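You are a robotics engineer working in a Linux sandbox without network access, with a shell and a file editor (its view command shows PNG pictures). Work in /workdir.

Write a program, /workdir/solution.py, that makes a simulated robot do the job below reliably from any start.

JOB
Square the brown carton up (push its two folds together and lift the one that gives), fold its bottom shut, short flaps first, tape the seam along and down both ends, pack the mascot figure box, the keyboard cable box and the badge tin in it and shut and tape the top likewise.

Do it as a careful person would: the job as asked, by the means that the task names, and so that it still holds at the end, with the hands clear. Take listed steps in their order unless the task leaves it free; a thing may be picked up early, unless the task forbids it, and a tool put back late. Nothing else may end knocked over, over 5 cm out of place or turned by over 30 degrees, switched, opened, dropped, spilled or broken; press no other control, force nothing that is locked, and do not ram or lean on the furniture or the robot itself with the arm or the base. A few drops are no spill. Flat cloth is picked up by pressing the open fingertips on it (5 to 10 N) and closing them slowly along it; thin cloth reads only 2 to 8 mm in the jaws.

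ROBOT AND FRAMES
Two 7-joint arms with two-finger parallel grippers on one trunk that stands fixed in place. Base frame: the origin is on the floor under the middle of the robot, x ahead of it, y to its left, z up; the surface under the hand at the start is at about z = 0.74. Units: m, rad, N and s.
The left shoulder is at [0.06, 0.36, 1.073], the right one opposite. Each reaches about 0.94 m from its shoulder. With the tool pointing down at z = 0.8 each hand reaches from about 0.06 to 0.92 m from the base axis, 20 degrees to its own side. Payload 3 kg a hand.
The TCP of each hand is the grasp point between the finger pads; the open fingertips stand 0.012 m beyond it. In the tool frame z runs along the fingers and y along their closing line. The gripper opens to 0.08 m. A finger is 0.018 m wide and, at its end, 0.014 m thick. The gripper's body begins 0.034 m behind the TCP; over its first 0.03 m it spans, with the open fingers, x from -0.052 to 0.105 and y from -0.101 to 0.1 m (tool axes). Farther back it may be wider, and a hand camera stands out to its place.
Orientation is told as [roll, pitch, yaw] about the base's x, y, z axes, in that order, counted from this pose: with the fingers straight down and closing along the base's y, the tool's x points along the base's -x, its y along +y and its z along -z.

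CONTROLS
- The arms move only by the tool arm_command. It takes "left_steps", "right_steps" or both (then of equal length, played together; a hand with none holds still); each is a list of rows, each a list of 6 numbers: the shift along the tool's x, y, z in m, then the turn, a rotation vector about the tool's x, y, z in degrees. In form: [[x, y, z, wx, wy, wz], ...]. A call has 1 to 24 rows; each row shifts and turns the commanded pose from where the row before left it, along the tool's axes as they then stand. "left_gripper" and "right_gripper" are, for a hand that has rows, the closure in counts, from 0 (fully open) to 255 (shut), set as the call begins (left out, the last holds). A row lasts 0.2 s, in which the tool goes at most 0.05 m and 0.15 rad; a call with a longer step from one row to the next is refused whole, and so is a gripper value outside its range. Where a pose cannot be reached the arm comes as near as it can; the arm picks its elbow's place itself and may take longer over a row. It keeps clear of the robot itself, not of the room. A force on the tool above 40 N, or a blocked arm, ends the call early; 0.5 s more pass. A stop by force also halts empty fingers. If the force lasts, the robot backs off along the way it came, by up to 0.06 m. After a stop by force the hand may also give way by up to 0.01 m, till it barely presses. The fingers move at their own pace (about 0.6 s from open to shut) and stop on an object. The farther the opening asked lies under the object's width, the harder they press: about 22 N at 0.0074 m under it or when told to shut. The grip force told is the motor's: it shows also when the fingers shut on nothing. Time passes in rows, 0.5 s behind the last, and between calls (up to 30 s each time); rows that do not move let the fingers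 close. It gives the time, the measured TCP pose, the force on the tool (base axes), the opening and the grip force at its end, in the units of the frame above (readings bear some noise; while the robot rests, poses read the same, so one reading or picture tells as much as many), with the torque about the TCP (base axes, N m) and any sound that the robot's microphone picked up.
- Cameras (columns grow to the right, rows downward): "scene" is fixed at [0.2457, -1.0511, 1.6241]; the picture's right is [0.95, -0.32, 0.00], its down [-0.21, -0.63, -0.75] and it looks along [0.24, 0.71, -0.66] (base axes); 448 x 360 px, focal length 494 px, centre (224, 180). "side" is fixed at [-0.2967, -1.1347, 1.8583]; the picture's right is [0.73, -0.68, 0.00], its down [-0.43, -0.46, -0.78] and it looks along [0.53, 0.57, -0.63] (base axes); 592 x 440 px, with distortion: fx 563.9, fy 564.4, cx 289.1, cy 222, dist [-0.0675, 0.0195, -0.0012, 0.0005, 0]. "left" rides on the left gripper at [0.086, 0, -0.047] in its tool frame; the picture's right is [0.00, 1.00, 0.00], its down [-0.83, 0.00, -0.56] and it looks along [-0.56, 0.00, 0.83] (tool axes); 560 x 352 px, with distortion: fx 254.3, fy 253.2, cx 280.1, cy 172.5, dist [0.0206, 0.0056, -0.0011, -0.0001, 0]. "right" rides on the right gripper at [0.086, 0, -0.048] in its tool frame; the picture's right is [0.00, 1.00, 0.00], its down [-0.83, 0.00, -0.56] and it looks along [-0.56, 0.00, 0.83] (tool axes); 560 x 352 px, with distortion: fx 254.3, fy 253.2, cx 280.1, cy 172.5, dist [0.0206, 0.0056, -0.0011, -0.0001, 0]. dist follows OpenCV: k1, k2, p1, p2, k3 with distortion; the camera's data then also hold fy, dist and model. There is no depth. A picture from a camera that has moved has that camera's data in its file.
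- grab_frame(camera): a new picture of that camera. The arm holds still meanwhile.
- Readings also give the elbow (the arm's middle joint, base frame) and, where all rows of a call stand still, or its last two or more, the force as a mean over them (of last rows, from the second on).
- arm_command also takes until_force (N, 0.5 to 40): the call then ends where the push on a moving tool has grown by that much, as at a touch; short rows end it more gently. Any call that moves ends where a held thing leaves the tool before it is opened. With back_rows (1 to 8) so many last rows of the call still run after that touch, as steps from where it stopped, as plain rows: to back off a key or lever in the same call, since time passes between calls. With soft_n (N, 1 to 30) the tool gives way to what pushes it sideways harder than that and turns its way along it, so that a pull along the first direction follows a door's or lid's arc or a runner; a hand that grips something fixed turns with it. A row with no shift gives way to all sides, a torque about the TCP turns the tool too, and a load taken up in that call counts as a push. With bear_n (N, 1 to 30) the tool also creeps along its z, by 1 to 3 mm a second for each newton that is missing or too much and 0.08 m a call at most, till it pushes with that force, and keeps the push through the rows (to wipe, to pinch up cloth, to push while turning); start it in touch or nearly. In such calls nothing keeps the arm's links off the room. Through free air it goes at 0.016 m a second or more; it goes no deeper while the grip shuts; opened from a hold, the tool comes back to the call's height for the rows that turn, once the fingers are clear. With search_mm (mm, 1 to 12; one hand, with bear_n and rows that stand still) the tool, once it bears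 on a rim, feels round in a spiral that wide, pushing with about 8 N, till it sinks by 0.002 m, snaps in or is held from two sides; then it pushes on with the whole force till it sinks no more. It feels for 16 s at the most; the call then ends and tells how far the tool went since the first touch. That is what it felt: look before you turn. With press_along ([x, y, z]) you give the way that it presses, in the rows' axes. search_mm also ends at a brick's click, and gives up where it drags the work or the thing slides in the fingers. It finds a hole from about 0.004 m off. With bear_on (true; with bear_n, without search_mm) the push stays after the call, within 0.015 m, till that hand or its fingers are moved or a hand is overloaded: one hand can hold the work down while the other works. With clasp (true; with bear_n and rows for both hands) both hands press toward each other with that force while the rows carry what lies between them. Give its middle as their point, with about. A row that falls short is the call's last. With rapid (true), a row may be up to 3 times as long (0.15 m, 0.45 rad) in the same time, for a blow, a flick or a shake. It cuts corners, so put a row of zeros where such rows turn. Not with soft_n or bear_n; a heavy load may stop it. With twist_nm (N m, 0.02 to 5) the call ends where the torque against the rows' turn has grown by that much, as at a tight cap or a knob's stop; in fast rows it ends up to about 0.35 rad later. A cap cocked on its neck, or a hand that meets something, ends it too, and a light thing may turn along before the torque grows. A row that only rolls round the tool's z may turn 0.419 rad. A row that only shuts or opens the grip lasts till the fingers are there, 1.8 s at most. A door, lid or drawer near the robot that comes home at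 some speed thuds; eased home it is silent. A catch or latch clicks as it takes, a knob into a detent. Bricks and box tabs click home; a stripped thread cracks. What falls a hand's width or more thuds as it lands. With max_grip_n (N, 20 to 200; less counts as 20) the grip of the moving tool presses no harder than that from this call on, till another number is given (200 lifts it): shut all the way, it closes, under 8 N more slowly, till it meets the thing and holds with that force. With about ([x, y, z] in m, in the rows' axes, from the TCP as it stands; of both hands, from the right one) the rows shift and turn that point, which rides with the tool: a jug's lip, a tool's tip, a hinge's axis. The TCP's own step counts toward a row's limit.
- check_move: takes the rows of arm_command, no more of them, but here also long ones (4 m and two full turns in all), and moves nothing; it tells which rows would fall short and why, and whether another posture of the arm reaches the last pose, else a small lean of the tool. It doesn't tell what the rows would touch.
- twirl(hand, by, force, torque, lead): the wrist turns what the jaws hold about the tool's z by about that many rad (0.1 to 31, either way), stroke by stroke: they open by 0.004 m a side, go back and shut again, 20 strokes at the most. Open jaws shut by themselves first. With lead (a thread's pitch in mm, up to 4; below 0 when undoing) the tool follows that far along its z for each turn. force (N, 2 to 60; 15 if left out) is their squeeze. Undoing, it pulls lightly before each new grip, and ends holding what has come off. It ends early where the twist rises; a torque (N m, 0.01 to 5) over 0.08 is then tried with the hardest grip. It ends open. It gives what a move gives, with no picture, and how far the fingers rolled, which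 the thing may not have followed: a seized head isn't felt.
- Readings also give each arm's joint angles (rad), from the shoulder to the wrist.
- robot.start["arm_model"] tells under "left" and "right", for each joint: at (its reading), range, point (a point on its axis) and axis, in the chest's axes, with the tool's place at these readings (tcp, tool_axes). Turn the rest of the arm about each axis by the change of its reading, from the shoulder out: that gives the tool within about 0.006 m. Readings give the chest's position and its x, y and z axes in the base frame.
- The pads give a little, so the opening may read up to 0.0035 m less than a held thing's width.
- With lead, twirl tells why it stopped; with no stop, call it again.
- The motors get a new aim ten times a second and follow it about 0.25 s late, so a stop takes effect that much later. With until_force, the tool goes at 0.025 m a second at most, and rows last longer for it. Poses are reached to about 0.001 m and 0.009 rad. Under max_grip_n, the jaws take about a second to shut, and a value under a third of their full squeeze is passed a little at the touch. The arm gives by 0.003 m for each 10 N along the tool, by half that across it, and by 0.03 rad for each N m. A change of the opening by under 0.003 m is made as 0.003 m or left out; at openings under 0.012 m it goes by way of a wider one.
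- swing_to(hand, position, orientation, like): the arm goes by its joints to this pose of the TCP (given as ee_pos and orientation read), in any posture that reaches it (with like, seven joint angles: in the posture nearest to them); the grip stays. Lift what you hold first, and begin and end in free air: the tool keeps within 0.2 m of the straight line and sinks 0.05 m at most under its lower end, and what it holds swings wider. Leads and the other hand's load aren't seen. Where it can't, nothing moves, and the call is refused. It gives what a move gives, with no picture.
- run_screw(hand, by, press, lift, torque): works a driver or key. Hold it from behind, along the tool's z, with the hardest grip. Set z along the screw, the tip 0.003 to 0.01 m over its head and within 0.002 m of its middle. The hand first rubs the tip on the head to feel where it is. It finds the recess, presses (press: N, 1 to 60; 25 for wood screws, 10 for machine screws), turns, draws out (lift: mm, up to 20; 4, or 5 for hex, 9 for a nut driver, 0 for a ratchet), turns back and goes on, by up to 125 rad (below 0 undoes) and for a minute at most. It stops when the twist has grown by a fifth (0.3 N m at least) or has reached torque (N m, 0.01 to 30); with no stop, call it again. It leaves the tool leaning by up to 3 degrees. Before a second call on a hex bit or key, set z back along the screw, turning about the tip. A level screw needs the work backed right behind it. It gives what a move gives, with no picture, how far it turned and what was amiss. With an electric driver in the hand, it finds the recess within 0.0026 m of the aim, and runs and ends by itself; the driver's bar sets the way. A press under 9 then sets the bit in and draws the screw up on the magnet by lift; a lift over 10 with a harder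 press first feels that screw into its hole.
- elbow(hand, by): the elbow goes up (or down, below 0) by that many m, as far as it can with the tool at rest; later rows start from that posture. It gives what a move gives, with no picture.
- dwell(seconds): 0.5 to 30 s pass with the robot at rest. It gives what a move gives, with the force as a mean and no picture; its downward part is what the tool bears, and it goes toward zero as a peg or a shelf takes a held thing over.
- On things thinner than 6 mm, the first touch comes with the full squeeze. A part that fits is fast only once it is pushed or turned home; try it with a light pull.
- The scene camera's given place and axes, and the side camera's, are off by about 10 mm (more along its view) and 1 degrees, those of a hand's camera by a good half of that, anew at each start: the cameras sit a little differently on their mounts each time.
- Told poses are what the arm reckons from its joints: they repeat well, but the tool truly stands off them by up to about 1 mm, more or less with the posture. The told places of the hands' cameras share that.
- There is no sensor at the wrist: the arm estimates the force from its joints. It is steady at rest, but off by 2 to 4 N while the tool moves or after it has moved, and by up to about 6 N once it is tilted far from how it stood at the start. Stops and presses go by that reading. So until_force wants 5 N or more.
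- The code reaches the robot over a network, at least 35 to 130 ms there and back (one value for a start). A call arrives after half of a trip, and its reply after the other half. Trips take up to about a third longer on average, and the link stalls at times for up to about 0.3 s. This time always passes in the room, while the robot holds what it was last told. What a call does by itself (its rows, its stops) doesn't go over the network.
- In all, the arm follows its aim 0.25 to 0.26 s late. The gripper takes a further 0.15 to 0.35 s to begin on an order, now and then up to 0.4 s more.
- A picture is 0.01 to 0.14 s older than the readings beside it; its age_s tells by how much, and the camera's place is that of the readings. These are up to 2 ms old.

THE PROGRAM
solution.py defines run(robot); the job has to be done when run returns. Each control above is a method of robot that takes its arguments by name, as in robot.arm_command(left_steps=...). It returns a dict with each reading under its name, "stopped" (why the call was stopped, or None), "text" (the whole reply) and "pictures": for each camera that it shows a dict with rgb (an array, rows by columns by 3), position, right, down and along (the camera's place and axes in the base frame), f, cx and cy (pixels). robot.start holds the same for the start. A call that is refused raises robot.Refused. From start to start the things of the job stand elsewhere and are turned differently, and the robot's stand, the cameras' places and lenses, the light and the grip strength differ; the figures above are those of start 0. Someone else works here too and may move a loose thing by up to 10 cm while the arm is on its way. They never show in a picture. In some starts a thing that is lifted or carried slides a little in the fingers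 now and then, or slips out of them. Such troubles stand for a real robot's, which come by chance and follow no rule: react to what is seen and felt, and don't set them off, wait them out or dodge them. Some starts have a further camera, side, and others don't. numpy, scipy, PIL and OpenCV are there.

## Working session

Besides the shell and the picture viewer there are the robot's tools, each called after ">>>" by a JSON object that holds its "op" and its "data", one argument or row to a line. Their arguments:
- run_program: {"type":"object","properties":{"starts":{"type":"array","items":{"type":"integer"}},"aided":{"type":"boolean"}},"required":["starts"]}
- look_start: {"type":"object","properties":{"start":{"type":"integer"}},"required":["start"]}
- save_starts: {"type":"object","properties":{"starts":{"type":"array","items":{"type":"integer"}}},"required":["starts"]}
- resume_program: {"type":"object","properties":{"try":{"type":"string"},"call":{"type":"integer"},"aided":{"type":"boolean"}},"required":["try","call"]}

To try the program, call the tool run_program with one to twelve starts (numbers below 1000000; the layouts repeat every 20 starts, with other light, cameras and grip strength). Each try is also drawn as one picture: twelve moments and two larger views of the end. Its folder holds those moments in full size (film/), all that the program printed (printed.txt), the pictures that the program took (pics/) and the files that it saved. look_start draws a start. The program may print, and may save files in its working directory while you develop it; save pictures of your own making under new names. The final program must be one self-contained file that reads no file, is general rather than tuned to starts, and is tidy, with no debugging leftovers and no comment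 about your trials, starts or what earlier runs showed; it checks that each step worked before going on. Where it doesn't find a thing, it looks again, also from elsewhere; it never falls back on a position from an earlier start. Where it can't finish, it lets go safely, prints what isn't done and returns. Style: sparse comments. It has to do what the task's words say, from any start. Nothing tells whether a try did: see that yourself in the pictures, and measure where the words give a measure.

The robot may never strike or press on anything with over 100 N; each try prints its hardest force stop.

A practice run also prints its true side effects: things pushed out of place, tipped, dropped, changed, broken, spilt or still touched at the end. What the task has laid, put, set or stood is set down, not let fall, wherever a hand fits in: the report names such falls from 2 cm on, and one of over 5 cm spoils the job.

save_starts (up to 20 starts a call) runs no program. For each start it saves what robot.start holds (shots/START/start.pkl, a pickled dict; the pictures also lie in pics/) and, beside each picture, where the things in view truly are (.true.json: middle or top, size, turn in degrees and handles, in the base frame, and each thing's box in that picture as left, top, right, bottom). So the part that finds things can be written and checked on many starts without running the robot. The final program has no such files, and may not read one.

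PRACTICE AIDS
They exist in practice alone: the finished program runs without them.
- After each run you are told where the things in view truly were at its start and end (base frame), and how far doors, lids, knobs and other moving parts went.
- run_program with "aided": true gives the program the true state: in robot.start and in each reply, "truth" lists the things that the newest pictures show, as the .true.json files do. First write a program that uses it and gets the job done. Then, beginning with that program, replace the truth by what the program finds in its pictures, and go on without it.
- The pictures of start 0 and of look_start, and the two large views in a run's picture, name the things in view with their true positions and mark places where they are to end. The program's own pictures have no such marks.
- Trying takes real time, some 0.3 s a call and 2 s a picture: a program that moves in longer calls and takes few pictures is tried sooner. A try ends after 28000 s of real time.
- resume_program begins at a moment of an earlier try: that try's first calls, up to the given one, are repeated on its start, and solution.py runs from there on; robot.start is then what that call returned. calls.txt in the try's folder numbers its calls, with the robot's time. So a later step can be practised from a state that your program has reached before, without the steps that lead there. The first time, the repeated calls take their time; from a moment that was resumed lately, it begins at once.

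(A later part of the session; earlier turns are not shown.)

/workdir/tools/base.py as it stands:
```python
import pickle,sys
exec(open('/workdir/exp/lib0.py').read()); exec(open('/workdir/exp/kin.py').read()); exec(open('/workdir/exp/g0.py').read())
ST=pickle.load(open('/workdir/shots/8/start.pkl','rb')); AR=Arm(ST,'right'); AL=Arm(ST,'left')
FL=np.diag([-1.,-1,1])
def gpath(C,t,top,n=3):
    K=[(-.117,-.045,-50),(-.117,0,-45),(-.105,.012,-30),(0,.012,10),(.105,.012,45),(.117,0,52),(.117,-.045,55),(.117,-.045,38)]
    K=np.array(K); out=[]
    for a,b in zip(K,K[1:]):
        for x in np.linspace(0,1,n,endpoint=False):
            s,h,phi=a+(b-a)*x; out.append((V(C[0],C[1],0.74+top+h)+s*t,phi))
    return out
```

```bash
cd /workdir && cat src/base.py src/shapes.py
```

```text
"""Squares a flat carton up, shuts and tapes its bottom, packs three things, shuts and tapes its top."""
import cv2
import numpy as np
from scipy.optimize import least_squares
from scipy.spatial.transform import Rotation

X, Y, Z = np.eye(3)
HANDS = ('left', 'right')
SIDE = {'left': 1, 'right': -1}
DOWN = np.diag([-1.0, 1.0, -1.0])
TIP = 0.012
OPEN, SHUT = 0, 255
EASY_POSTURE = (0, 0, 0, 2.2, 0, 1, 0)


class Trouble(Exception):
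    pass


# ---------------------------------------------------------------- geometry

def vec(*values):
    return np.array(values, float)


def unit(v):
    return v / np.linalg.norm(v)


def cos(deg):
    return np.cos(np.radians(deg))


def sin(deg):
    return np.sin(np.radians(deg))


def rot(axis, deg):
    return Rotation.from_rotvec(unit(axis) * np.radians(deg)).as_matrix()


def heading(deg):
    return vec(cos(deg), sin(deg), 0)


def bearing(v):
    return np.degrees(np.arctan2(v[1], v[0]))


def wrap(deg, period=360):
    return (deg + period / 2) % period - period / 2


def frame(z, x=None, y=None):
    z = unit(z)
    x = unit(np.cross(y, z) if x is None else x - z * (x @ z))
    return np.column_stack([x, np.cross(z, x), z])


def down(yaw=0):
    return rot(Z, yaw) @ DOWN


def lean(toward, deg, camera=1):
    """Tool pointing down, its wrist leaning `toward`; the camera on that side (1) or opposite (-1)."""
    return frame(-cos(deg) * Z - sin(deg) * toward, x=camera * (cos(deg) * toward - sin(deg) * Z))


def touching(point, normal, R):
    """Pose in which the fingertips' foremost edge lies on a surface."""
    return point - R @ vec(-0.009 * np.clip(8 * normal @ R[:, 0], -1, 1), 0, TIP), R


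def shifted(pose, by):
    return pose[0] + by, pose[1]


def between(a, b, n):
    turn = Rotation.from_matrix(a[1].T @ b[1]).as_rotvec()
    return [(a[0] + (b[0] - a[0]) * k, a[1] @ Rotation.from_rotvec(turn * k).as_matrix())
            for k in np.arange(1, n + 1) / n]


def ramp(keys, steps):
    """Rows of numbers through the keys, no column changing by more than its step."""
    keys = np.array(keys, float)
    out = [keys[0]]
    for a, b in zip(keys, keys[1:]):
        n = max(1, int(np.ceil(np.max(np.abs(b - a) / steps))))
        out += [a + (b - a) * k / n for k in range(1, n + 1)]
    return out


def counts(opening):
    return int(round(255 * (1 - opening / 0.08)))


# ---------------------------------------------------------------- the arms

class Arms:
    def __init__(self, robot):
        self.robot = robot
        self.now = robot.start
        self.heard = ''
        self.aim = {h: self.pose(h) for h in HANDS}

    def pose(self, hand):
        R = Rotation.from_euler('xyz', self.now[hand + '_orientation']).as_matrix() @ DOWN
        return vec(*self.now[hand + '_ee_pos']), R

    def force(self, hand):
        return vec(*self.now[hand + '_force'])

    def width(self, hand):
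        return self.now[hand + '_width']

    def call(self, name, **args):
        reply = getattr(self.robot, name)(**args)
        if 'left_ee_pos' in reply:
            self.now = reply
        self.heard += str(reply.get('heard', ''))
        return reply

    def rows(self, start, poses):
        out = []
        for (p0, R0), (p1, R1) in zip([start] + poses, poses):
            turn = Rotation.from_matrix(R0.T @ R1).as_rotvec(degrees=True)
            out.append([float(v) for v in np.r_[R0.T @ (p1 - p0), turn]])
        return out

    def move(self, step=0.045, grip=None, must=True, left=None, right=None, **options):
        """Takes the hands together through their poses; tells whether they got to the end."""
        goals = {h: g if isinstance(g, list) else [g] for h, g in zip(HANDS, (left, right)) if g is not None}
        paths = {h: [self.aim[h]] for h in goals}
        for k in range(max(map(len, goals.values()))):
            legs = {h: (paths[h][-1], g[min(k, len(g) - 1)]) for h, g in goals.items()}
            n = max(max(np.linalg.norm(b[0] - a[0]) / step, Rotation.from_matrix(a[1].T @ b[1]).magnitude() / 0.14)
                    for a, b in legs.values())
            for h, (a, b) in legs.items():
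                paths[h] += between(a, b, max(1, int(np.ceil(n - 1e-6))))
        for i in range(1, len(next(iter(paths.values()))), 24):
            args = {h + '_steps': self.rows(p[i - 1], p[i:i + 24]) for h, p in paths.items()}
            args.update({h + '_gripper': g for h, g in (grip or {}).items()})
            reply = self.call('arm_command', **args, **options)
            why = reply['stopped'] or next((k for k in reply if 'out of reach' in k), None)
            for h, p in paths.items():
                self.aim[h] = self.pose(h) if why else p[i:i + 24][-1]
            if why and must:
                raise Trouble(why)
            if why:
                return False
        return True

    def play(self, moments, step=0.045, **options):
        return self.move(step, **{h: [m[h] for m in moments] for h in moments[0]}, **options)

    def lag(self, hand, point=vec(0, 0, 0)):
        """How far what the hand touches keeps a point of it from its aim."""
        (p, R), (aim, aim_R) = self.pose(hand), self.aim[hand]
        return p - aim + (R - aim_R) @ point

    def rise(self, height, *hands):
        low = {h: (vec(*self.aim[h][0][:2], height), self.aim[h][1]) for h in hands or HANDS if self.aim[h][0][2] < height}
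        if low:
            self.move(**low)

    def grip(self, **args):
        closure = {h: args.pop(h) for h in HANDS if h in args}
        self.move(grip=closure, **{h: [self.aim[h]] * 2 for h in closure}, **args)

    def shift(self, step=0.045, **by):
        return self.move(step, **{h: shifted(self.aim[h], d) for h, d in by.items()})

    def swing(self, hand, pose, like=EASY_POSTURE):
        angles = Rotation.from_matrix(pose[1] @ DOWN).as_euler('xyz')
        reply = self.call('swing_to', hand=hand, position=[float(v) for v in pose[0]],
                          orientation=[float(v) for v in angles], like=[float(v) for v in like])
        self.aim[hand] = self.pose(hand) if reply['stopped'] else pose
        if reply['stopped']:
            raise Trouble(reply['stopped'])

    def untwist(self):
        for h in HANDS:
            if (np.abs(self.now[h + '_joint angles'][:5:2]) > (0.8, 1.2, 1.5)).any():
                self.swing(h, self.aim[h])


# ---------------------------------------------------------------- the things, and the hands' poses on them

TABLE = 0.74
HALF_LONG, HALF_WIDE, WALL, FLAP, BOARD = 0.105, 0.075, 0.101, 0.076, 0.0036
END, FACE = HALF_LONG + BOARD, HALF_WIDE + BOARD
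HINGE = HALF_WIDE + BOARD / 2
RIM = {'bottom': 0.173, 'top': 0.099}
ITEMS = {'mascot figure box': (0.110, 0.052, 0.042), 'keyboard cable box': (0.100, 0.050, 0.032),
         'badge tin': (0.054, 0.054, 0.030)}
TRAY = (0.150, 0.300, 0.006)
# in the frame of the lying tape gun: x toward its nose, z up from the table
ROLL, ROLLER, NOSE, HANDLE = vec(0.035, 0.011, 0.03), vec(0.1415, -0.049, 0.029), vec(0.152, 0, 0), vec(-0.126, -0.016, 0.027)
GUN_LEAN, TAPING_YAW = 51, 125


class Place:
    """A spot on the table with a heading u; v is to the left of u."""

    def __init__(self, x, y, yaw):
        self.x, self.y, self.yaw = x, y, yaw
        self.u, self.v = heading(yaw), heading(yaw + 90)
        self.spot = np.array([[x, y, yaw]], float)

    def at(self, u=0, v=0, z=0):
        return vec(self.x, self.y, TABLE + z) + u * self.u + v * self.v

    def moved(self, u=0, v=0, turn=0):
        return Place(*self.at(u, v)[:2], self.yaw + turn)

    def toward(self, other, k):
        return Place(self.x + k * (other.x - self.x), self.y + k * (other.y - self.y),
                     self.yaw + k * wrap(other.yaw - self.yaw))

    def gap(self, other):
        return np.hypot(self.x - other.x, self.y - other.y) + 0.002 * abs(wrap(self.yaw - other.yaw))


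ORIGIN = Place(0, 0, 0)


CAMERA_AT = vec(0.086, 0, -0.0475)
CAMERA_AXES = np.column_stack([Y, unit(vec(-0.8264, 0, -0.563)), unit(vec(-0.563, 0, 0.8264))])


def viewing(eye, target, yaw):
    """Hand pose that puts its camera at eye, looking at target, the hand turned by yaw."""
    along = unit(target - eye)
    right = heading(yaw + 90)
    right = unit(right - along * (right @ along))
    R = np.column_stack([right, np.cross(along, right), along]) @ CAMERA_AXES.T
    return eye - R @ CAMERA_AT, R


def on_flat(spot, height):
    """Both hands upright, either side of a spot whose heading runs from the left hand to the right."""
    return {h: touching(spot.at(-0.1 * s, 0, 2 * BOARD + height), Z, lean(-s * spot.u, 0)) for h, s in SIDE.items()}


def squeeze(flat, angle, rock, left_lean, right_lean, press):
    """Hands on the two folds of the carton, opened by angle and rocked onto its lower crease."""
    crease, u = flat.at(0.03, 0, 0.0033), flat.u
    press -= 0.0033 * min(1, angle / 60)
    left, right = lean(-u, left_lean), lean(u, right_lean)
    return {'left': (crease + 2 * HALF_LONG * (sin(rock) * Z - cos(rock) * u) + press * u
                     + left @ vec(0.009, 0, -0.011), left),
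            'right': (crease + 2 * HALF_WIDE * (sin(angle - rock) * Z + cos(angle - rock) * u) - press * u
                      + right @ vec(0.009, 0, -0.0085), right)}


SQUEEZE = ((2, 0, 0, -12, 0.009), (12, 0, 0, -11, 0.009), (40, 0, 0, 0, 0.002), (60, 12, 5, 0, 0.001),
           (90, 32, 12, 0, 0), (128, 54, 27, 10, 0), (133, 52, 38, 25, 0), (135, 45.6, 50, 45, 0.003))


def upend(place, height, turn, spread=0):
    """Hands on the fully squeezed carton, its middle over the place and turned toward standing."""
    angle, rock, left_lean, right_lean, press = SQUEEZE[-1]
    middle = sum(p for p, _ in squeeze(place, *SQUEEZE[-1]).values()) / 2
    ease = 250 * spread
    K = rot(-place.u, turn)
    hands = squeeze(place, angle, rock, left_lean - ease, right_lean - ease, press - spread)
    return {h: (place.at(z=height) + K @ (p - middle), K @ R) for h, (p, R) in hands.items()}


def over_near_flap(box, rim, above=0):
    return box.at(0, HINGE, rim + FLAP - 0.014 + above), lean(box.u, 0)


def on_short_flaps(box, rim, inward, height):
    """One open finger of each hand on a short flap."""
    hands = {}
    for h, s in SIDE.items():
        R = rot(box.v, 10 * s) @ frame(-Z, y=box.u)
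        hands[h] = box.at(s * (0.107 - inward), 0, rim + height) - R @ vec(0, -s * 0.04, TIP), R
    return hands


def across_short_flaps(box, rim, height):
    return touching(box.at(0, 0.03, rim + height), Z, lean(box.v, 0))


def pinching_long_flap(box, rim, hand, angle, back=0):
    """The left hand takes the far flap, the right hand the near one, each from its own end."""
    s = SIDE[hand]
    K = rot(box.u, -s * angle)
    return box.at(0, -s * HINGE, rim + 0.004) + K @ (0.062 * Z + s * (0.093 + back) * box.u), K @ lean(s * box.u, 72, -1)


def on_lid(box, rim, aside, height):
    """Left fingertips across the seam (aside = 0), or beside it on the far flap (aside = 1)."""
    point = box.at(0.05, -0.062 * aside ** 2, rim + 0.006 + height)
    return touching(point, Z, lean(heading(box.yaw - 80 * aside), 12 + 18 * aside ** 0.4))


def compose(a, b):
    return a[0] + a[1] @ b[0], a[1] @ b[1]


def on_handle(angle):
    """Pose of the hand in the frame of the tape gun, which can swivel between the pads."""
    return HANDLE, lean(-X, angle, -1)


def at_ends(box, rim, gap, height=0):
    return {h: touching(box.at(s * (END + gap), 0, rim - 0.028 + height), s * box.u, lean(s * box.u, 25)) for h, s in SIDE.items()}


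def gun_on_nose(gun, raised=0, above=0):
    """Pose of the tape gun with its tail raised from the table by an angle."""
    R = rot(Z, gun.yaw) @ rot(Y, raised)
    return gun.at(*NOSE[:2], above) - R @ NOSE, R


def gun_hanging(roller, travel, tilt=0):
    """Pose of the tape gun with its roller at a point and its handle tilted toward the travel."""
    R = rot(Z, travel + 90) @ rot(X, tilt) @ rot(Y, 90)
    return roller - R @ ROLLER, R


def clasp(place, height, roll, left_gap, right_gap):
    """Fingertips on both end walls: the left pair turns the carton, the right tip is its pivot."""
    point, u = place.at(z=height), place.u
    pivot = lean(rot(Z, 8) @ -u, 77, -1)
    corner = vec(0.009, 0.008 * np.sign(pivot[:, 1] @ u), TIP)
    return {'left': touching(point + (END + left_gap) * u, u, rot(u, roll) @ lean(u, 77, -1)),
            'right': (point - (END + right_gap) * u - pivot @ corner, pivot)}


def on_item(item, slant, depth, yaw, above=0):
    place, size, base = item
    return place.at(z=base + size[2] - depth + above) + (size[0] / 2 - 0.013) * heading(yaw) * (slant > 0), lean(heading(yaw), slant)


def in_box(box, tilt, along, height):
    """The near flap passes between the hand and its camera."""
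    return box.at(along, HINGE - 0.038, height), rot(-box.v, tilt) @ rot(box.u, 18) @ frame(-Z, y=box.u)


# ---------------------------------------------------------------- room on the table

def lattice(low, high, step=0.02):
    axes = [np.linspace(a, b, 1 + int(np.ceil((b - a) / step))) for a, b in zip(low, high)]
    return np.stack(np.meshgrid(*axes), -1).reshape(-1, len(axes))


HAND_POINTS = np.vstack([lattice(*corners) for corners in (
    ((-0.009, -0.04, -0.034), (0.009, 0.04, TIP)), ((-0.022, -0.1, -0.034), (0.022, 0.1, -0.034)),
    ((-0.03, -0.1, -0.1), (0.03, 0.1, -0.046)),
    ((-0.052, -0.017, -0.08), (-0.04, 0.017, -0.042)), ((0.072, -0.02, -0.075), (0.108, 0.02, -0.042)),
    ((-0.04, -0.04, -0.3), (0.04, 0.04, -0.11)))])


def hand_points(*poses):
    poses = [q for pose in poses for q in (pose.values() if isinstance(pose, dict) else [pose])]
    return np.vstack([p + HAND_POINTS @ R.T for p, R in poses])


def outline(half_u, half_v):
    points = lattice((-half_u, -half_v, TABLE + 0.003), (half_u, half_v, TABLE + 0.003))
    return points[(np.abs(points[:, :2]) > vec(half_u, half_v) - 0.001).any(1)]


def underside(*clouds):
    points = np.vstack(clouds)
    points = points[np.argsort(points[:, 2])]
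    return points[np.unique(np.round(points[:, :2] / 0.012), axis=0, return_index=True)[1]]


def solid(place, size, base=0, radius=0, tilt=0):
    R = np.column_stack([place.u, place.v, Z]) @ rot(X, tilt)
    return place.at(z=base) + R[:, 2] * size[2] / 2, R, vec(*size) / 2 - vec(radius, radius, 0), radius


def gun_solids(gun):
    return [solid(gun.moved(-0.088, -0.016), (0.13, 0.02, 0.044)), solid(gun.moved(*ROLL[:2]), (0.108, 0.108, 0.055), radius=0.054),
            solid(gun.moved(0.11, -0.035), (0.09, 0.055, 0.056))]


def leaflet_solid(foot):
    return solid(foot.moved(0, 0.002), (0.42, 0.004, 0.285), tilt=-20)


def item_solid(name, place, size, base):
    return solid(place, size, base, size[0] / 2 if 'tin' in name else 0)


def distance(points, solids):
    least = np.full(points.shape[:-1], 1.0, np.float32)
    for centre, R, half, radius in solids:
        q = np.abs((points - centre.astype(np.float32)) @ R.astype(np.float32)) - half.astype(np.float32)
        side = np.hypot(np.maximum(q[..., 0], 0), np.maximum(q[..., 1], 0)) + np.minimum(q[..., :2].max(-1), 0) - radius
        least = np.minimum(least, np.hypot(np.maximum(side, 0), np.maximum(q[..., 2], 0))
                           + np.minimum(np.maximum(side, q[..., 2]), 0))
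    return least


def spread(points, spots):
    """Points given about the origin, as they lie at each spot (x, y, yaw)."""
    c, s = cos(spots[:, 2:]), sin(spots[:, 2:])
    x, y, z = points.T
    return np.stack(np.broadcast_arrays(spots[:, :1] + c * x - s * y, spots[:, 1:2] + s * x + c * y, z), -1)


def room(shape, spots, solids):
    parts = np.array_split(spots, 1 + len(spots) // 200)
    return np.concatenate([distance(spread(shape, part).astype(np.float32), solids).min(1) for part in parts])


def leeway(moments, spots=ORIGIN.spot):
    """How far the wrists stay from being too near to, or too far from, their shoulders."""
    spans = []
    for h, (p, R) in [hand for moment in moments for hand in moment.items()]:
        tcp, wrist = spread(np.array([p, p - 0.207 * R[:, 2]]), spots).transpose(1, 0, 2)
        axis, arm = (tcp - wrist) / 0.207, wrist - vec(0.06, 0.36 * SIDE[h], 1.073)
        spans.append(np.hypot((arm * axis).sum(1), np.linalg.norm(np.cross(arm, axis), axis=1) - 0.088))
    return np.minimum(np.min(spans, 0) - 0.24, 0.7 - np.max(spans, 0))


def in_reach(moments, spots):
    return spots[leeway(moments, spots) > 0]
```

```bash
cd /workdir && cat src/steps.py
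```

```text
# ---------------------------------------------------------------- the job

CLEAR = TABLE + 0.34
SURVEY = (((0.36, 0.22, 1.20), (0.60, 0.20), 0), ((0.45, 0.12, 1.16), (0.52, 0.30), 50),
          ((0.50, 0.24, 1.20), (0.50, 0.20), 0), ((0.48, 0.40, 1.16), (0.56, 0.20), -50),
          ((0.60, 0.42, 1.18), (0.52, 0.16), -100))
ABOVE_GUN = vec(0.46, -0.5, 1.08), down(90)
ELBOW_OUT = (1.1, -0.9, -1.1, 2.4, -0.7, 1.3, -1.2)
# where the end walls are clasped: distance from the taped face, offset from the middle
TIPPING, RISING = (0.034, 0.042), (0.088, 0.033)
# lean when picking up, depth of the grip, sideways tilt and offset when setting down
PACKING = {'mascot figure box': (24, 0.011, -14, -0.012), 'keyboard cable box': (30, 0.008, 20, 0.017),
           'badge tin': (-18, 0.002, -4, -0.002)}


def spots(x, y, yaws, step=0.012):
    return np.array([(*p, yaw) for p in lattice(*zip(x, y), step) for yaw in yaws])


def choose(candidates, gaps, enough, near, weight=0.03):
    """The spot with the most room, up to enough; of like ones the nearest."""
    best = np.argmax(np.minimum(gaps, enough) - weight * vec(*[Place(*c).gap(near) for c in candidates]))
    return Place(*candidates[best]), gaps[best]


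class Job:
    def __init__(self, robot):
        self.arms = Arms(robot)
        self.eyes = Eyes(self.arms)
        self.items = {}
        self.flat = self.box = self.gun = self.tray = self.foot = self.edge = None
        self.home = self.home_room = None

    # ------------------------------------------------------------ looking and planning

    def survey(self):
        arms = self.arms
        arms.rise(CLEAR)
        views = []
        for (x, y, z), (tx, ty), yaw in SURVEY:
            arms.move(grip=dict.fromkeys(HANDS, OPEN), **{
                h: viewing(vec(x, s * (y + 0.08) - 0.12, z), vec(tx, s * (ty - 0.04) - 0.12, TABLE), s * yaw)
                for h, s in SIDE.items()})
            views += self.eyes.shoot(*HANDS)
        self.eyes.calibrate(views)
        self.flat, self.gun, self.items, self.tray, self.foot, self.edge = self.eyes.everything(views)

    def solids(self):
        return (gun_solids(self.gun) + [solid(self.tray, TRAY), leaflet_solid(self.foot)]
                + [item_solid(name, *item) for name, item in self.items.items()])

    def patch(self, yaws, x=(0.12, 0.29), step=0.012):
        """Spots between the tape gun and the things to pack."""
        return spots(self.edge + vec(*x), self.gun.y + vec(0.19, 0.39), yaws, step)

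    def look_at_flat(self):
        self.arms.rise(TABLE + 0.16)
        for _ in range(2):
            spot = Place(self.flat.x, self.flat.y, np.clip(self.flat.yaw, -115, -65))
            self.arms.move(**{h: viewing(spot.at(-0.24 * s, 0, 0.27), spot.at(-0.07 * s), spot.yaw + 90 - 90 * s)
                              for h, s in SIDE.items()})
            before, self.flat = self.flat, self.eyes.flat(self.eyes.shoot(*HANDS), self.flat)
            if self.flat.gap(before) < 0.04:
                break

    def look_at_box(self, state):
        self.arms.rise(CLEAR)
        for _ in range(2):
            spot = Place(self.box.x, self.box.y, 90)
            self.arms.move(grip=dict.fromkeys(HANDS, OPEN), **{
                h: viewing(spot.at(0.17 * s, 0.17, 0.43), spot.at(0.05 * s, 0, 0.12), -15 * s) for h, s in SIDE.items()})
            self.arms.untwist()
            before, self.box = self.box, self.eyes.box(self.eyes.shoot(*HANDS), self.box, state)
            if self.box.gap(before) < 0.06:
                break

    def elbow_room(self, candidates):
        """The room there is to fold, pack and tape the carton at these spots."""
        rim = RIM['top']
        turning = [Place(0, 0, yaw) for yaw in (0, 17, 34)]
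        shape = underside(*spread(outline(END, FACE), np.vstack([p.spot for p in turning])), hand_points(
            *[at_ends(p, rim, 0.01) for p in turning],
            on_short_flaps(ORIGIN, rim, -0.03, 0.045), on_short_flaps(ORIGIN, rim, 0.022, -0.018),
            *[pinching_long_flap(ORIGIN, rim, h, a, b) for h in HANDS for a, b in ((0, 0), (0, 0.05), (35, 0), (66, 0))]))
        fixed = gun_solids(self.gun) + [solid(self.tray, TRAY), leaflet_solid(self.foot)]
        reaching = hand_points(compose(gun_on_nose(self.gun), on_handle(0)), *map(self.best_grasp, self.items)) * vec(1, 1, 0) + TABLE * Z
        x, yaw = candidates[:, 0], candidates[:, 2]
        return np.min([room(shape, candidates, fixed),
                       [distance(reaching, [solid(Place(*c), (2 * END, 2 * FACE, 0.3), -0.1)]).min() for c in candidates],
                       0.015 + leeway([{'left': on_lid(turning[-1], RIM['bottom'], 1, 0)}], candidates),
                       x - 0.44, x - self.edge - 0.1, 0.045 - 0.005 * np.abs(yaw - 91)], 0)

    def plan_home(self):
        candidates = spots((0.45, 0.58), self.gun.y + vec(0.19, 0.39), (88, 91, 94))
        self.home, self.home_room = choose(candidates, self.elbow_room(candidates), 0.035, Place(0.51, -0.16, 91))
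        note('home', self.home, self.home_room)

    # ------------------------------------------------------------ squaring up

    def make_room(self):
        """Slides the flat carton until the fingers fit beside both folds."""
        body = outline(0.18, 0.126)
        shape = underside(hand_points(squeeze(ORIGIN, *SQUEEZE[0][:4], -0.005)), body)
        moments = [squeeze(ORIGIN, *key) for key in SQUEEZE]
        for tries in range(8):
            self.look_at_flat()
            flat, solids = self.flat, self.solids()
            candidates = in_reach(moments, self.patch(range(-110, -69, 5), step=0.006))
            goal, best = choose(candidates, room(shape, candidates, solids), 0.012, flat, 0.05)
            gap = room(shape, flat.spot, solids)[0]
            note('flat', flat, gap, goal, best)
            if (abs(flat.yaw + 90) < 26 and flat.x > self.edge + 0.105 and gap > min(0.004, best - 0.001 * (2 + tries))
                    and (len(in_reach(moments, flat.spot)) or flat.gap(goal) < 0.02)):
                return
            turn = wrap(goal.yaw - flat.yaw)
            stops = self.patch(flat.yaw + np.clip(turn * np.linspace(0.4 * (abs(turn) > 45), 1, 5), -45, 45))
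            stops = np.vstack([goal.spot[:int(abs(turn) <= 45)], stops])
            ends = [flat.spot, goal.spot] if abs(turn) < 90 else [flat.spot]
            gaps = np.min([room(body, end + k * (stops - end), solids) for end in ends for k in (0.33, 0.67, 1)], 0)
            self.slide(choose(stops, gaps, min(0.002, room(body, flat.spot, solids)[0]), goal, 0.02)[0])
        raise Trouble('there is no room to squeeze the carton')

    def slide(self, goal):
        turn = wrap(goal.yaw - self.flat.yaw)
        start = Place(self.flat.x, self.flat.y, -90 - min(turn, 0))
        end = Place(goal.x, goal.y, start.yaw + turn)
        note('slide', goal)
        self.arms.play([on_flat(start, 0.1), on_flat(start, 0.012)], grip=dict.fromkeys(HANDS, counts(0.04)))
        self.arms.play([on_flat(start, -0.003)], 0.005)
        self.arms.play([on_flat(start.toward(end, k), -0.003) for k in np.linspace(0, 1, 3 + int(abs(turn) / 4))], 0.012)
        self.arms.play([on_flat(end, 0.008)], 0.006)
        self.flat = goal

    def squeezing(self):
        return (self.arms.force('right') - self.arms.force('left')) @ self.flat.u / 2

    def square_up(self):
        arms = self.arms
        self.make_room()
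        flat = self.flat
        moments = [upend(ORIGIN, 0.126, 90, s) for s in (0, 0.027, 0.054)]
        candidates = in_reach(moments, self.patch(range(-105, -69, 5), (0.11, 0.29)))
        shape = underside(outline(0.1, 0.14), hand_points(*moments))
        stand, gap = choose(candidates, room(shape, candidates, self.solids()), 0.02, flat)
        note('stand', stand, gap)
        keys = np.array(SQUEEZE, float)
        beside = squeeze(flat, *keys[0, :4], -0.005)
        arms.play([{h: shifted(p, z * Z) for h, p in beside.items()} for z in (0.08, 0.025)],
                  grip=dict.fromkeys(HANDS, counts(0.049)))
        arms.play([beside], 0.008)
        note('beside', *[arms.lag(h) * 1000 for h in HANDS])
        arms.play([squeeze(flat, *keys[0])], 0.004)
        keys[:2, 4] += np.clip(0.0005 * (26 - self.squeezing()), 0, 0.008)
        arms.play([squeeze(flat, *keys[0])], 0.002)
        note('pressed', *[arms.lag(h) * 1000 for h in HANDS])
        arms.play([squeeze(flat, *key) for key in ramp(keys[:2], (2, 9, 9, 9, 1)) + ramp(keys[1:3], (3.5, 4, 4, 4, 1))[1:]])
        note('lifted', *[arms.lag(h) * 1000 for h in HANDS])
        turned = flat.moved(0.03, 0, min(-92 - flat.yaw, 0)).moved(-0.03)
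        arms.play([squeeze(flat.toward(turned, np.clip((key[1] - 25) / 25 + (key[0] > 128), 0, 1)), *key)
                   for key in ramp(keys[2:], (4.5, 4, 4, 4, 1))[1:]])
        note('diamond', *[arms.lag(h) * 1000 for h in HANDS])
        start = turned.moved(*(sum(p for p, _ in squeeze(ORIGIN, *SQUEEZE[-1]).values())[:2] / 2))
        arms.play([upend(start, z, 0) for z in (0.16, 0.175, 0.195)]
                  + [upend(start.toward(stand, k), 0.21, 90 * k) for k in np.linspace(0, 1, 16)]
                  + [upend(stand, z, 90) for z in (0.18, 0.15, 0.135, 0.13, 0.126)])
        note('stood', *[arms.lag(h) * 1000 for h in HANDS])
        arms.play([upend(stand, 0.126, 90, s) for s in (0.002, 0.005, 0.012, 0.02, 0.03, 0.04, 0.048, 0.056)])
        arms.play([upend(stand, z, 90, s) for z, s in ((0.14, 0.064), (0.18, 0.08), (0.34, 0.09))])
        self.box = stand.moved(turn=141)

    def carry(self, end, lift=0.008):
        """Takes the standing carton by its near flap to where it is worked on."""
        arms, rim, box = self.arms, RIM[end], self.box
        arms.move(right=shifted(arms.aim['right'], -0.1 * Y), left=over_near_flap(box, rim, 0.06), grip={'left': counts(0.05)})
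        arms.move(0.02, left=over_near_flap(box, rim))
        arms.grip(left=SHUT)
        note('pinch', arms.width('left'))
        arms.move(0.02, left=[over_near_flap(box.toward(self.home, k), rim, lift) for k in np.linspace(0, 1, 6)])
        arms.move(0.004, left=over_near_flap(self.home, rim))
        arms.grip(left=counts(0.04))
        arms.move(left=over_near_flap(self.home, rim, 0.06))
        self.box = self.home

    def turn(self, end, yaw):
        """Turns the carton on the spot between the open fingers of both hands."""
        arms, rim, start = self.arms, RIM[end], self.box
        goal = Place(start.x, start.y, yaw)
        arms.play([at_ends(start, rim, 0.05, 0.14), at_ends(start, rim, 0.025, 0.05)], grip=dict.fromkeys(HANDS, OPEN))
        arms.play([at_ends(start, rim, 0.012)], 0.015)
        arms.play([at_ends(start.toward(goal, k), rim, -0.002) for k in np.linspace(0, 1, 13)], 0.006)
        note('turned', *[arms.lag(h) * 1000 for h in HANDS])
        arms.play([at_ends(goal, rim, 0.012)], 0.005)
        arms.play([at_ends(goal, rim, 0.025, 0.05), at_ends(goal, rim, 0.05, 0.14)])
        self.box = goal

    def bring_home(self, end, state):
        for _ in range(3):
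            self.look_at_box(state)
            note('box', self.box)
            if self.elbow_room(self.box.spot)[0] > min(0.015, self.home_room - 0.006):
                return
            self.carry(end, 0.008 if end == 'bottom' or self.items else 0)
        raise Trouble('the carton cannot be moved into reach')

    # ------------------------------------------------------------ folding

    def fold_short_flaps(self, end):
        arms, rim, box = self.arms, RIM[end], self.box
        arms.play([on_short_flaps(box, rim, -0.035, 0.13), on_short_flaps(box, rim, -0.03, 0.045)])
        arms.play([on_short_flaps(box, rim, 0.022, 0.045), on_short_flaps(box, rim, 0.022, 0.002)], 0.008)
        arms.play([on_short_flaps(box, rim, 0.022, -0.016)], 0.005)
        note('shorts', *[arms.lag(h) * 1000 for h in HANDS])
        arms.play([on_short_flaps(box, rim, 0.022, 0.06)], 0.015)
        arms.play([on_short_flaps(box, rim, 0, 0.12)])

    def fold_long_flaps(self, end):
        arms, rim, box = self.arms, RIM[end], self.box

        def pinch(hand, angle, back=0):
            return pinching_long_flap(box, rim, hand, angle, back)

        def approach(hand):
            p, R = pinch(hand, 0, 0.05)
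            return [(p + 0.16 * Z, lean(SIDE[hand] * box.u, 25, -1)), (p + 0.06 * Z, R), (p, R)]

        arms.move(left=approach('left'), right=[across_short_flaps(box, rim, z) for z in (0.2, 0.13, 0.05)],
                  grip={'left': counts(0.04), 'right': OPEN})
        arms.move(0.012, left=pinch('left', 0), right=across_short_flaps(box, rim, -0.004))
        arms.grip(left=SHUT)
        note('far pinched', arms.width('left'), arms.lag('right') * 1000)
        arms.move(left=[pinch('left', a) for a in range(3, 37, 3)])
        note('far 36')
        arms.move(right=across_short_flaps(box, rim, 0.14))
        arms.move(right=approach('right'), grip={'right': counts(0.04)})
        arms.move(0.012, left=[pinch('left', a) for a in range(42, 67, 6)],
                  right=[pinch('right', 0, b) for b in np.linspace(0.04, 0, 5)])
        arms.grip(right=SHUT)
        note('near pinched', arms.width('right'))
        arms.move(right=[pinch('right', a) for a in (*range(3, 30, 3), *range(30, 67, 6))])
        note('both 66')
        arms.play([{h: pinch(h, a) for h in HANDS} for a in range(60, 35, -6)])
        arms.grip(**dict.fromkeys(HANDS, counts(0.035)))
        arms.play([{h: pinch(h, 36, 0.05) for h in HANDS}], 0.02)
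        arms.play([{h: shifted(pinch(h, 36, 0.05), 0.1 * Z) for h in HANDS},
                   {h: (box.at(0.2 * s, 0, rim + 0.2), down(0)) for h, s in SIDE.items()}])

    def hold_seam(self, end):
        arms, rim, box = self.arms, RIM[end], self.box
        arms.move(left=[on_lid(box, rim, 0, z) for z in (0.13, 0.065)], grip={'left': OPEN})
        for height, opening in ((0.04, 0.08), (0.025, 0.06), (0.01, 0.045), (-0.008, 0.035)):
            arms.move(0.006, left=on_lid(box, rim, 0, height), grip={'left': counts(opening)})
        note('held', arms.lag('left') * 1000)

    # ------------------------------------------------------------ taping

    def with_gun(self, *poses):
        return [compose(pose, self.hold) for pose in poses]

    def take_gun(self):
        arms, self.hold = self.arms, on_handle(0)
        arms.move(right=ABOVE_GUN, grip={'right': counts(0.06)})
        arms.swing('right', ABOVE_GUN, ELBOW_OUT)
        for _ in range(4):
            arms.move(right=self.with_gun(gun_on_nose(self.gun.moved(0.03), 0, 0.2)), grip={'right': counts(0.06)})
            self.gun = self.eyes.gun(self.eyes.shoot('right'), self.gun)
            arms.move(right=self.with_gun(gun_on_nose(self.gun, 0, 0.04)))
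            if arms.move(0.008, right=self.with_gun(gun_on_nose(self.gun)), until_force=12, must=False):
                arms.grip(right=SHUT, max_grip_n=20)
                note('gun', arms.width('right'))
                if 0.016 < arms.width('right') < 0.028:
                    return
                arms.grip(right=counts(0.06))
        raise Trouble('the tape gun cannot be picked up')

    def raising(self):
        """Hand poses from the lying gun to the gun standing on its nose; on the way it swivels in the jaws."""
        near = self.gun.moved(-np.clip(self.gun.x - 0.48, 0, 0.12))
        return ([compose(gun_on_nose(self.gun), on_handle(0))]
                + [compose(gun_on_nose(near, a), on_handle(min(1.3 * a, GUN_LEAN))) for a in range(0, 76, 5)]
                + [compose(gun_on_nose(near, 82, 0.03), on_handle(GUN_LEAN))])

    def carrying(self):
        """Hand poses that bring the hanging gun from there to the right end of the carton."""
        start, end = self.raising()[-1][0], compose(gun_hanging(self.box.at(-0.2, 0, 0.24), self.box.yaw, -10), self.hold)[0]
        turn = self.box.yaw - self.gun.yaw - 270
        return [(start + (end - start) * vec(k * k, k * k, k), gun_hanging(start, self.gun.yaw - 90 + k * turn, -10 * k)[1] @ self.hold[1])
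                for k in np.linspace(0.05, 1, 12)]

    def return_gun(self):
        arms = self.arms
        arms.move(0.03, right=self.carrying()[::-1], max_grip_n=20)
        arms.move(0.02, right=self.raising()[::-1])
        note('laid', arms.lag('right') * 1000)
        arms.grip(right=counts(0.06), max_grip_n=200)
        arms.move(right=[shifted(arms.aim['right'], 0.2 * Z), ABOVE_GUN])
        arms.swing('right', (ABOVE_GUN[0], down(0)))

    def tape(self, end):
        arms = self.arms
        self.turn(end, TAPING_YAW)
        arms.move(left=viewing(self.box.at(0.2, -0.1, 0.42), self.box.at(0.05, 0, 0.12), -30), right=ABOVE_GUN)
        self.box = self.eyes.box(self.eyes.shoot('left'), self.box, (end, 'ajar'))
        note('box', self.box)
        self.take_gun()
        arms.move(0.02, right=self.raising()[1:])
        self.hold = on_handle(GUN_LEAN)
        arms.grip(right=SHUT, max_grip_n=200)
        self.gun_state('stood')
        arms.move(0.03, right=self.carrying())
        self.gun_state('hung')
        self.hold_seam(end)
        self.lay_tape(end)
        self.gun_state('done')
        self.return_gun()

    def gun_state(self, tag):
        pic(self.arms, 'side', 'scene'); t = TRUTH['red tape gun']; p, R = self.arms.pose('right')
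        note(tag, (self.hold[1] @ R.T @ (vec(*t['centre']) - p) + self.hold[0]) * 1000, self.arms.width('right') * 1000, self.arms.heard)
        self.arms.heard = ''

    def lay_tape(self, end):
        """Up the right end wall, along the seam, down the left end wall, and cuts the tape there."""
        arms, rim, box = self.arms, RIM[end], self.box

        def roll(step, *keys):
            arms.move(step, right=self.with_gun(*[gun_hanging(box.at(s, 0, rim + 0.006 + h), box.yaw, tilt) for s, h, tilt in
                                                  ramp(keys, (0.05, 0.05, 5))[1:]]))
            self.gun_state(str(keys[-1]))

        wall = END + 0.002
        roll(0.03, (-0.2, 0.06, -10), (-0.17, 0.02, -30), (-0.145, -0.055, -48))
        roll(0.005, (-0.145, -0.055, -48), (-wall, -0.055, -48))
        roll(0.008, (-wall, -0.055, -48), (-wall, -0.03, -44))
        roll(0.008, (-wall, -0.03, -44), (-wall, -0.004, -40), (-wall + 0.002, 0.003, -34), (-0.1, 0.006, -26), (-0.07, 0.007, -12))
        arms.move(0.008, left=[on_lid(box, rim, k, -0.009) for k in np.linspace(0, 1, 12) ** 1.5])
        note('aside', arms.lag('left') * 1000)
        roll(0.012, (-0.07, 0.007, -12), (0.04, 0.006, 20), (0.095, 0.004, 45))
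        roll(0.006, (0.095, 0.004, 45), (0.106, 0.002, 54), (wall, -0.004, 56), (wall, -0.015, 56))
        roll(0.008, (wall, -0.015, 56), (wall, -0.078, 56))
        roll(0.008, (wall, -0.078, 56), (wall + 0.003, -0.078, 35))
        roll(0.008, (wall + 0.003, -0.078, 35), (0.15, -0.07, 36))
        arms.move(left=[on_lid(box, rim, 1, 0.1), (box.at(0.05, -0.25, 0.36), down(-60))])
        roll(0.03, (0.15, -0.07, 36), (0.15, 0.04, 20), (0.05, 0.06, 0))

    # ------------------------------------------------------------ turning over

    def quarter_turn(self, start, goal, corners, rolls):
        """Turns the carton about the line between its clasped end walls; corners are (v, z) from that line."""
        arms = self.arms

        def height(turn):
            return max(-v * sin(turn) - z * cos(turn) for v, z in corners)

        def hands(k, lift, left_gap=-0.005, right_gap=None):
            return clasp(start.toward(goal, k), height(90 * k) + lift, rolls[0] + k * (rolls[1] - rolls[0]),
                         left_gap, left_gap if right_gap is None else right_gap)

        arms.play([hands(0, 0.1, 0.03), hands(0, 0.04, 0.018)], grip={'left': counts(0.05), 'right': SHUT})
        arms.play([hands(0, 0, 0.012)], 0.015)
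        arms.play([hands(0, 0, 0.004, 0.012), hands(0, 0, -0.004, 0.012), hands(0, 0, -0.009, -0.001)], 0.004)
        start = start.moved(-0.004)
        note('clasp', *[arms.lag(h) * 1000 for h in HANDS])
        arms.play([hands(0, 0.006), hands(0, 0.014)] + [hands(k, 0.014 + 0.02 * sin(180 * k)) for k in np.linspace(0.05, 1, 20)], 0.03)
        note('turned', *[arms.lag(h) * 1000 for h in HANDS])
        arms.play([hands(1, 0), hands(1, 0, 0.004)], 0.004)
        arms.play([hands(1, 0.003, 0.012), hands(1, 0.05, 0.018), hands(1, 0.12, 0.03)])

    def free_spot(self, body, moments, x, near):
        candidates = in_reach(moments, self.patch(range(77, 98, 5), x))
        shape = underside(body, hand_points(*moments))
        spot, gap = choose(candidates, room(shape, candidates, self.solids()), 0.018, near, 0.06)
        note('flip', spot, gap)
        return spot

    def turn_over(self):
        arms, tall = self.arms, RIM['bottom'] + 0.007
        self.turn('bottom', 90)
        upright = self.free_spot(outline(END, FACE), [clasp(ORIGIN.moved(0, -RISING[1]), RISING[0], 0, 0.012, 0.012)],
                                 (0.11, 0.33), self.home)
        face = self.free_spot(outline(END, tall / 2) + tall / 2 * Y,
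                              [clasp(ORIGIN.moved(0, TIPPING[0]), FACE + TIPPING[1], 45, 0.012, 0.012),
                               clasp(ORIGIN.moved(0, RISING[0]), FACE + RISING[1], -90, 0.012, 0.012)],
                              (0.17, 0.38), upright.moved(0, -0.06))
        arms.play([{h: (self.box.at(0.2 * s, 0, 0.36), lean(s * self.box.u, 25, -1)) for h, s in SIDE.items()}])
        self.quarter_turn(self.box.moved(0, TIPPING[1]), face.moved(0, TIPPING[0]),
                          [(v - TIPPING[1], TIPPING[0] - z) for v in (-FACE, FACE) for z in (0, tall)], (-45, 45))
        self.quarter_turn(face.moved(0, RISING[0]), upright.moved(0, -RISING[1]),
                          [(v - RISING[0], z - RISING[1]) for v in (0, tall) for z in (-FACE, FACE)], (-90, 0))
        self.box = upright
        arms.play([{h: (upright.at(0.2 * s, 0, 0.3), down(0)) for h, s in SIDE.items()}])

    # ------------------------------------------------------------ packing

    def best_grasp(self, name, box=None):
        item = self.items[name]
        yaws = range(0, 226, 15) if 'tin' in name else wrap(item[0].yaw + vec(-90, 90)) + 90
        grasps = [on_item(item, *PACKING[name][:2], yaw) for yaw in yaws]
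        near = [item_solid(n, *other) for n, other in self.items.items() if n != name and 'tin' not in name]
        near += [solid(box, (2 * END, 2 * FACE, 0.18))] if box else [solid(Place(0.55, self.gun.y + 0.2, 0), (0.3, 0.3, 0.18))]
        return max(grasps, key=lambda g: min(distance(hand_points(g), near).min(), 0.04) + min(leeway([{'left': g}])[0], 0.08)
                   - 0.01 * abs(wrap(bearing(g[1][:, 0]) - 140)) / 90 - (g[1][1, 0] < -0.7))

    def pick(self, name):
        arms = self.arms
        for _ in range(4):
            p, R = self.best_grasp(name, self.box)
            place, yaw = self.items[name][0], bearing(R[:, 0])
            arms.rise(TABLE + 0.28, 'left')
            arms.move(left=[(arms.aim['left'][0], down(-60)),
                            viewing(place.at(z=0.3) + 0.1 * heading(yaw), place.at(), yaw + 180)], grip={'left': counts(0.072)})
            self.items[name] = self.eyes.item(name, self.eyes.shoot('left'), self.items[name])
            if self.items[name][0].gap(place) > 0.03:
                continue
            p, R = self.best_grasp(name, self.box)
            arms.move(left=[(p + 0.2 * Z, R), (p + 0.035 * Z, R)])
            if arms.move(0.008, left=(p, R), until_force=12, must=False):
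                arms.grip(left=SHUT)
                arms.move(left=(p + 0.27 * Z, R))
                note('picked', name, arms.width('left'))
                if abs(arms.width('left') - ITEMS[name][1]) < 0.006:
                    return
            arms.grip(left=counts(0.072))
        raise Trouble(f'the {name} cannot be picked up')

    def pack(self, name):
        arms, key = self.arms, PACKING[name][2:]
        self.pick(name)
        del self.items[name]
        box = self.box = self.eyes.box(self.eyes.shoot('right'), self.box, ('top', 'open'))
        arms.move(left=[(arms.aim['left'][0], down(-60)), in_box(box, *key, 0.29), in_box(box, *key, 0.23)])
        arms.move(0.005, left=in_box(box, *key, 0.07), until_force=7, must=False)
        note('placed', name, (arms.pose('left')[0] - box.at()) * 1000)
        arms.grip(left=counts(0.068))
        arms.move(0.025, left=in_box(box, *key, 0.25))
        arms.move(left=viewing(box.at(0, 0.02, 0.36), box.at(), 0))
        self.eyes.shoot('left'); t = TRUTH[name]
        note('lies', (np.array([box.u, box.v, Z]) @ (vec(*t['centre']) - box.at())) * 1000, t['yaw'], t['tilt'])
```

```bash
cd /workdir && cat src/dev.py src/stub.py exp/m2.py mk.sh tools/res.sh tools/n.sh tools/last.py; tail -5 solution.py | cut -c1-300
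```

```text
# ================================================================ DEV ONLY
import json
np.set_printoptions(precision=3, suppress=True, linewidth=170)
TRUTH = {}
_log = open('truth.jsonl', 'w')
_rows = open('rows.jsonl', 'w')
_call = Arms.call
def _take(o, name=''):
    tr = o.get('truth')
    if isinstance(tr, dict): tr = tr.get('things', tr)
    _take.k = getattr(_take, 'k', 0) + 1
    for t in tr or []: TRUTH[t['name']] = dict(t, k=_take.k)
    if name == 'grab_frame': _log.write(json.dumps({'k': _take.k - 1, 'things': tr}) + '\n'); _log.flush()
def _dev_call(self, name, **args):
    q0 = {h: list(self.now[h + '_joint angles']) for h in HANDS}; t0 = self.now['t']
    o = _call(self, name, **args); _take(o, name)
    if name in ('arm_command', 'swing_to', 'elbow'): _rows.write(json.dumps([name, args, q0, {h: list(o[h + '_joint angles']) for h in HANDS}, o['t'] - t0, [str(v) for k, v in o.items() if 'reach' in k]]) + '\n'); _rows.flush()
    self.n = getattr(self, 'n', 0) + 1
    return o
Arms.call = _dev_call
def pic(A, *cams):
    for c in cams:
        if c in A.robot.start.get('pictures', {}) or c != 'side':
            try: A.call('grab_frame', camera=c)
            except A.robot.Refused: pass
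def T(n): return TRUTH['brown carton' + (' ' + n if n else '')]
def cart():
    s = ' '.join(f"{n[13:].replace(' flap','').replace(' bottom','B').replace(' top','T').replace(' wall','W')}={t['now']:.0f}" for n, t in sorted(TRUTH.items()) if 'now' in t and n.startswith('brown'))
    c = TRUTH.get('brown carton', {})
    return f"C{c.get('centre')} {c.get('yaw')} {c.get('tilt')} {s}"
def say(A, tag, q=False, c=True):
    print(f"[{tag}] t={A.now['t']:.0f} F", A.force('left').round(), A.force('right').round(), cart() if c else '')
    if q: print('     q', *(vec(*A.now[h + '_joint angles']).round(2) for h in HANDS))


def note(tag, *a):
    A = JOB[0].arms if JOB else None
    f = lambda x: f'({x.x:.3f},{x.y:.3f},{x.yaw:.0f})' if isinstance(x, Place) else f'{x:.3f}' if isinstance(x, (float, np.floating)) else str(x.round(1)) if isinstance(x, np.ndarray) else str(x)
    s = f"{getattr(A, 'n', 0)} {tag} " + ' '.join(map(f, a))
    _notes.write(f"{s} | t={A.now['t']:.0f} F{A.force('left').round()}{A.force('right').round()} {cart()} q" + ' '.join(str(vec(*A.now[h + '_joint angles']).round(1)) for h in HANDS) + '\n'); _notes.flush()
JOB = []
_notes = open('notes.txt', 'w')
def fresh(n):
    t = TRUTH.get(n)
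    return t if t and t.get('k') == _take.k else None
def true_box(up):
    c = TRUTH['brown carton']; a = heading(c['yaw']); n = np.cross(Z, a) * (1 if up == 'bottom' else -1)
    w = [TRUTH.get(f'brown carton {k} wall') for k in ('left', 'right', 'back')]
    al = max((x for x in w[:2] if x), key=lambda x: x['k'])['now']
    if w[0] and w[1] and min(w[0]['k'], w[1]['k']) > c['k']:
        l, r = vec(*w[0]['centre']), vec(*w[1]['centre']); m = (l + r) / 2; yaw = bearing(l - r)
    else:
        m = vec(*c['centre']) + 0.0767 * sin(al) * n + 0.075 * cos(al) * a; yaw = c['yaw']
    return Place(m[0], m[1], 90 + wrap(yaw - 90, 180))
class Eyes:
    def __init__(self, arms): self.arms = arms
    def shoot(self, *hands):
        out = []
        for h in hands:
            self.arms.call('grab_frame', camera=h); out.append(self.arms.n)
        return out
    def calibrate(self, views): pass
    def log(self, kind, views, guess, found, *more):
        P = lambda p: [p.x, p.y, p.yaw] if p else None
        open('looks.jsonl', 'a').write(json.dumps([kind, views, P(guess), P(found), *more]) + '\n'); return found
    def everything(self, views):
        P = lambda t: Place(*t['centre'][:2], t['yaw'])
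        lead = TRUTH['purple lead']['centre']; e, y0 = lead[0] - .305, lead[1] - .345
        l = TRUTH.get('carton leaflet'); leaf = P(l) if l else Place(e + .505, y0 - .22, -90)
        return (self.flat(views, None), self.gun(views, None), {n: self.item(n, views, None) for n in ITEMS}, P(TRUTH['keyboard cable box']), leaf.moved(0, -.0965), e)
    def flat(self, views, guess):
        t = max((TRUTH.get(n, {'k': -1}) for n in ('brown carton inside', 'brown carton')), key=lambda t: t['k'])
        return self.log('flat', views, guess, Place(*t['top'][:2], t['yaw']).moved(.075, .045) if 'top' in t else Place(*t['centre'][:2], t['yaw']).moved(.075))
    def gun(self, views, guess):
        t = TRUTH['red tape gun']; return self.log('gun', views, guess, Place(*t['centre'][:2], t['yaw']))
    def item(self, name, views, guess):
        t = TRUTH[name]; return self.log(name, views, guess and guess[0], Place(*t['centre'][:2], t['yaw'])), ITEMS[name], t['foot_top_z'][0] - TABLE
    def box(self, views, guess, state):
        return self.log('box', views, guess, true_box(state[0]), state)
import pickle, base64
def prepare(J, end):
    J.bring_home(end, (end, 'open')); J.fold_short_flaps(end); J.look_at_box((end, 'shorts')); note('box', J.box)
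    J.fold_long_flaps(end)
def taping(J, end):
    J.tape(end); J.look_at_box((end, 'shut')); note('box', J.box); pic(J.arms, 'scene')
def packing(J, name):
    J.arms.move(right=viewing(J.box.at(-0.24, 0.17, 0.43), J.box.at(-0.05, 0, 0.12), 15)); J.pack(name)
STAGES = [('survey', lambda J: (J.survey(), J.plan_home())), ('square', lambda J: J.square_up()), ('foldB', lambda J: prepare(J, 'bottom')),
          ('tapeB', lambda J: taping(J, 'bottom')), ('flip', lambda J: J.turn_over()), ('home', lambda J: J.bring_home('top', ('top', 'open'))),
          *[(n[:4], lambda J, n=n: packing(J, n)) for n in ITEMS], ('foldT', lambda J: prepare(J, 'top')), ('tapeT', lambda J: taping(J, 'top'))]
def freeze(x):
    if isinstance(x, Place): return ('PLACE', x.x, x.y, x.yaw)
    if isinstance(x, dict): return {k: freeze(v) for k, v in x.items() if k not in ('arms', 'eyes')}
    return type(x)(map(freeze, x)) if type(x) in (list, tuple) else x
def thaw(x):
    if type(x) is tuple and len(x) == 4 and isinstance(x[0], str) and x[0] == 'PLACE': return Place(*x[1:])
    if isinstance(x, dict): return {k: thaw(v) for k, v in x.items()}
    return type(x)(map(thaw, x)) if type(x) in (list, tuple) else x
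def run(robot):
    J = Job(robot); JOB.append(J); A = J.arms; names = [n for n, _ in STAGES]; first, last = 0, len(names)
    if 'RESUME' in globals():
        name, A.n, A.aim, job, eyes, truth, _take.k = thaw(pickle.loads(base64.b64decode(RESUME)))
        J.__dict__.update(job); J.eyes.__dict__.update(eyes); TRUTH.update(truth); first = names.index(name)
    else: _take(robot.start); A.n = 0
    if globals().get('UNTIL'): last = names.index(UNTIL) + 1
    try:
        for name, stage in STAGES[first:last]:
            if 'MOCK' not in globals(): pickle.dump(freeze((name, A.n, A.aim, J.__dict__, J.eyes.__dict__, TRUTH, _take.k)), open(f'state_{name}.pkl', 'wb'))
            stage(J)
    except (Trouble, robot.Refused) as e:
        note('TROUBLE', e); print('TROUBLE', e); pic(A, 'scene', 'side')
#!/bin/bash
cat "$@" > /workdir/solution.py && python3 -m py_compile /workdir/solution.py
#!/bin/bash
# res.sh RUN STAGE [UNTIL]: appends the saved state to solution.py, prints the call to resume from
python3 - "$@" <<'P'
import sys,glob,pickle,base64
f=sorted(glob.glob(f'runs/{sys.argv[1]}*/state_{sys.argv[2]}.pkl'))[-1]; b=open(f,'rb').read()
open('solution.py','a').write(f"\nRESUME = {base64.b64encode(b)!r}\nUNTIL = {(sys.argv[3:] or [None])[0]!r}\n"); print(f.split('/')[1], 'call', pickle.loads(b)[1])
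P
#!/bin/bash
# n.sh run [from-line] [cols]: notes without joint angles
for d in runs/$1*; do echo "== $d"; tail -n +${2:-1} $d/notes.txt | sed -e 's/ q\[.*//' -e 's/  */ /g' -e 's/\[ /[/g' -e 's/\. / /g' -e 's/\.\]/]/g' -e 's/ [a-z]*[BT]=-\?0\b//g' -e 's/ backW=[0-9]*//' -e 's/ rightW=[0-9]*//' | cut -c1-${3:-200}; done
import sys,glob,os; sys.path.insert(0,'tools')
from mont import mont
from PIL import Image
# last.py n cols scale [filter] [run]
n,cols,sc=int(sys.argv[1]),int(sys.argv[2]),float(sys.argv[3]); flt=sys.argv[4] if len(sys.argv)>4 else ''
run=sorted(glob.glob('runs/'+(sys.argv[5] if len(sys.argv)>5 else '')+'*'))[-1]
fs=sorted(f for f in glob.glob(run+'/pics/*.png') if flt in os.path.basename(f))[-n:]
ims=[Image.open(f).convert('RGB').rotate(180) if ('left' in f or 'right' in f) else Image.open(f).convert('RGB') for f in fs]
mont(ims,'v/a.png',cols,sc,[f.split('/')[-1] for f in fs])
    except (Trouble, robot.Refused) as e:
        note('TROUBLE', e); print('TROUBLE', e); pic(A, 'scene', 'side')

RESUME = b'gASVnRgAAAAAAAAojAV0YXBlQpRLUX2UKIwEbGVmdJSMFm51bXB5Ll9jb3JlLm11bHRpYXJyYXmUjAxfcmVjb25zdHJ1Y3SUk5SMBW51bXB5lIwHbmRhcnJheZSTlEsAhZRDAWKUh5RSlChLAUsDhZRoBowFZHR5cGWUk5SMAmY4lImIh5RSlChLA4wBPJROTk5K/////0r/////SwB0lGKJQxgIMl0KLD3hPwBQ8V6k8om/AiuHFtnO8T+UdJRiaAVoCEsAhZRoCoeUUpQoSwFLA0sDhpRoE
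UNTIL = 'tapeB'
```

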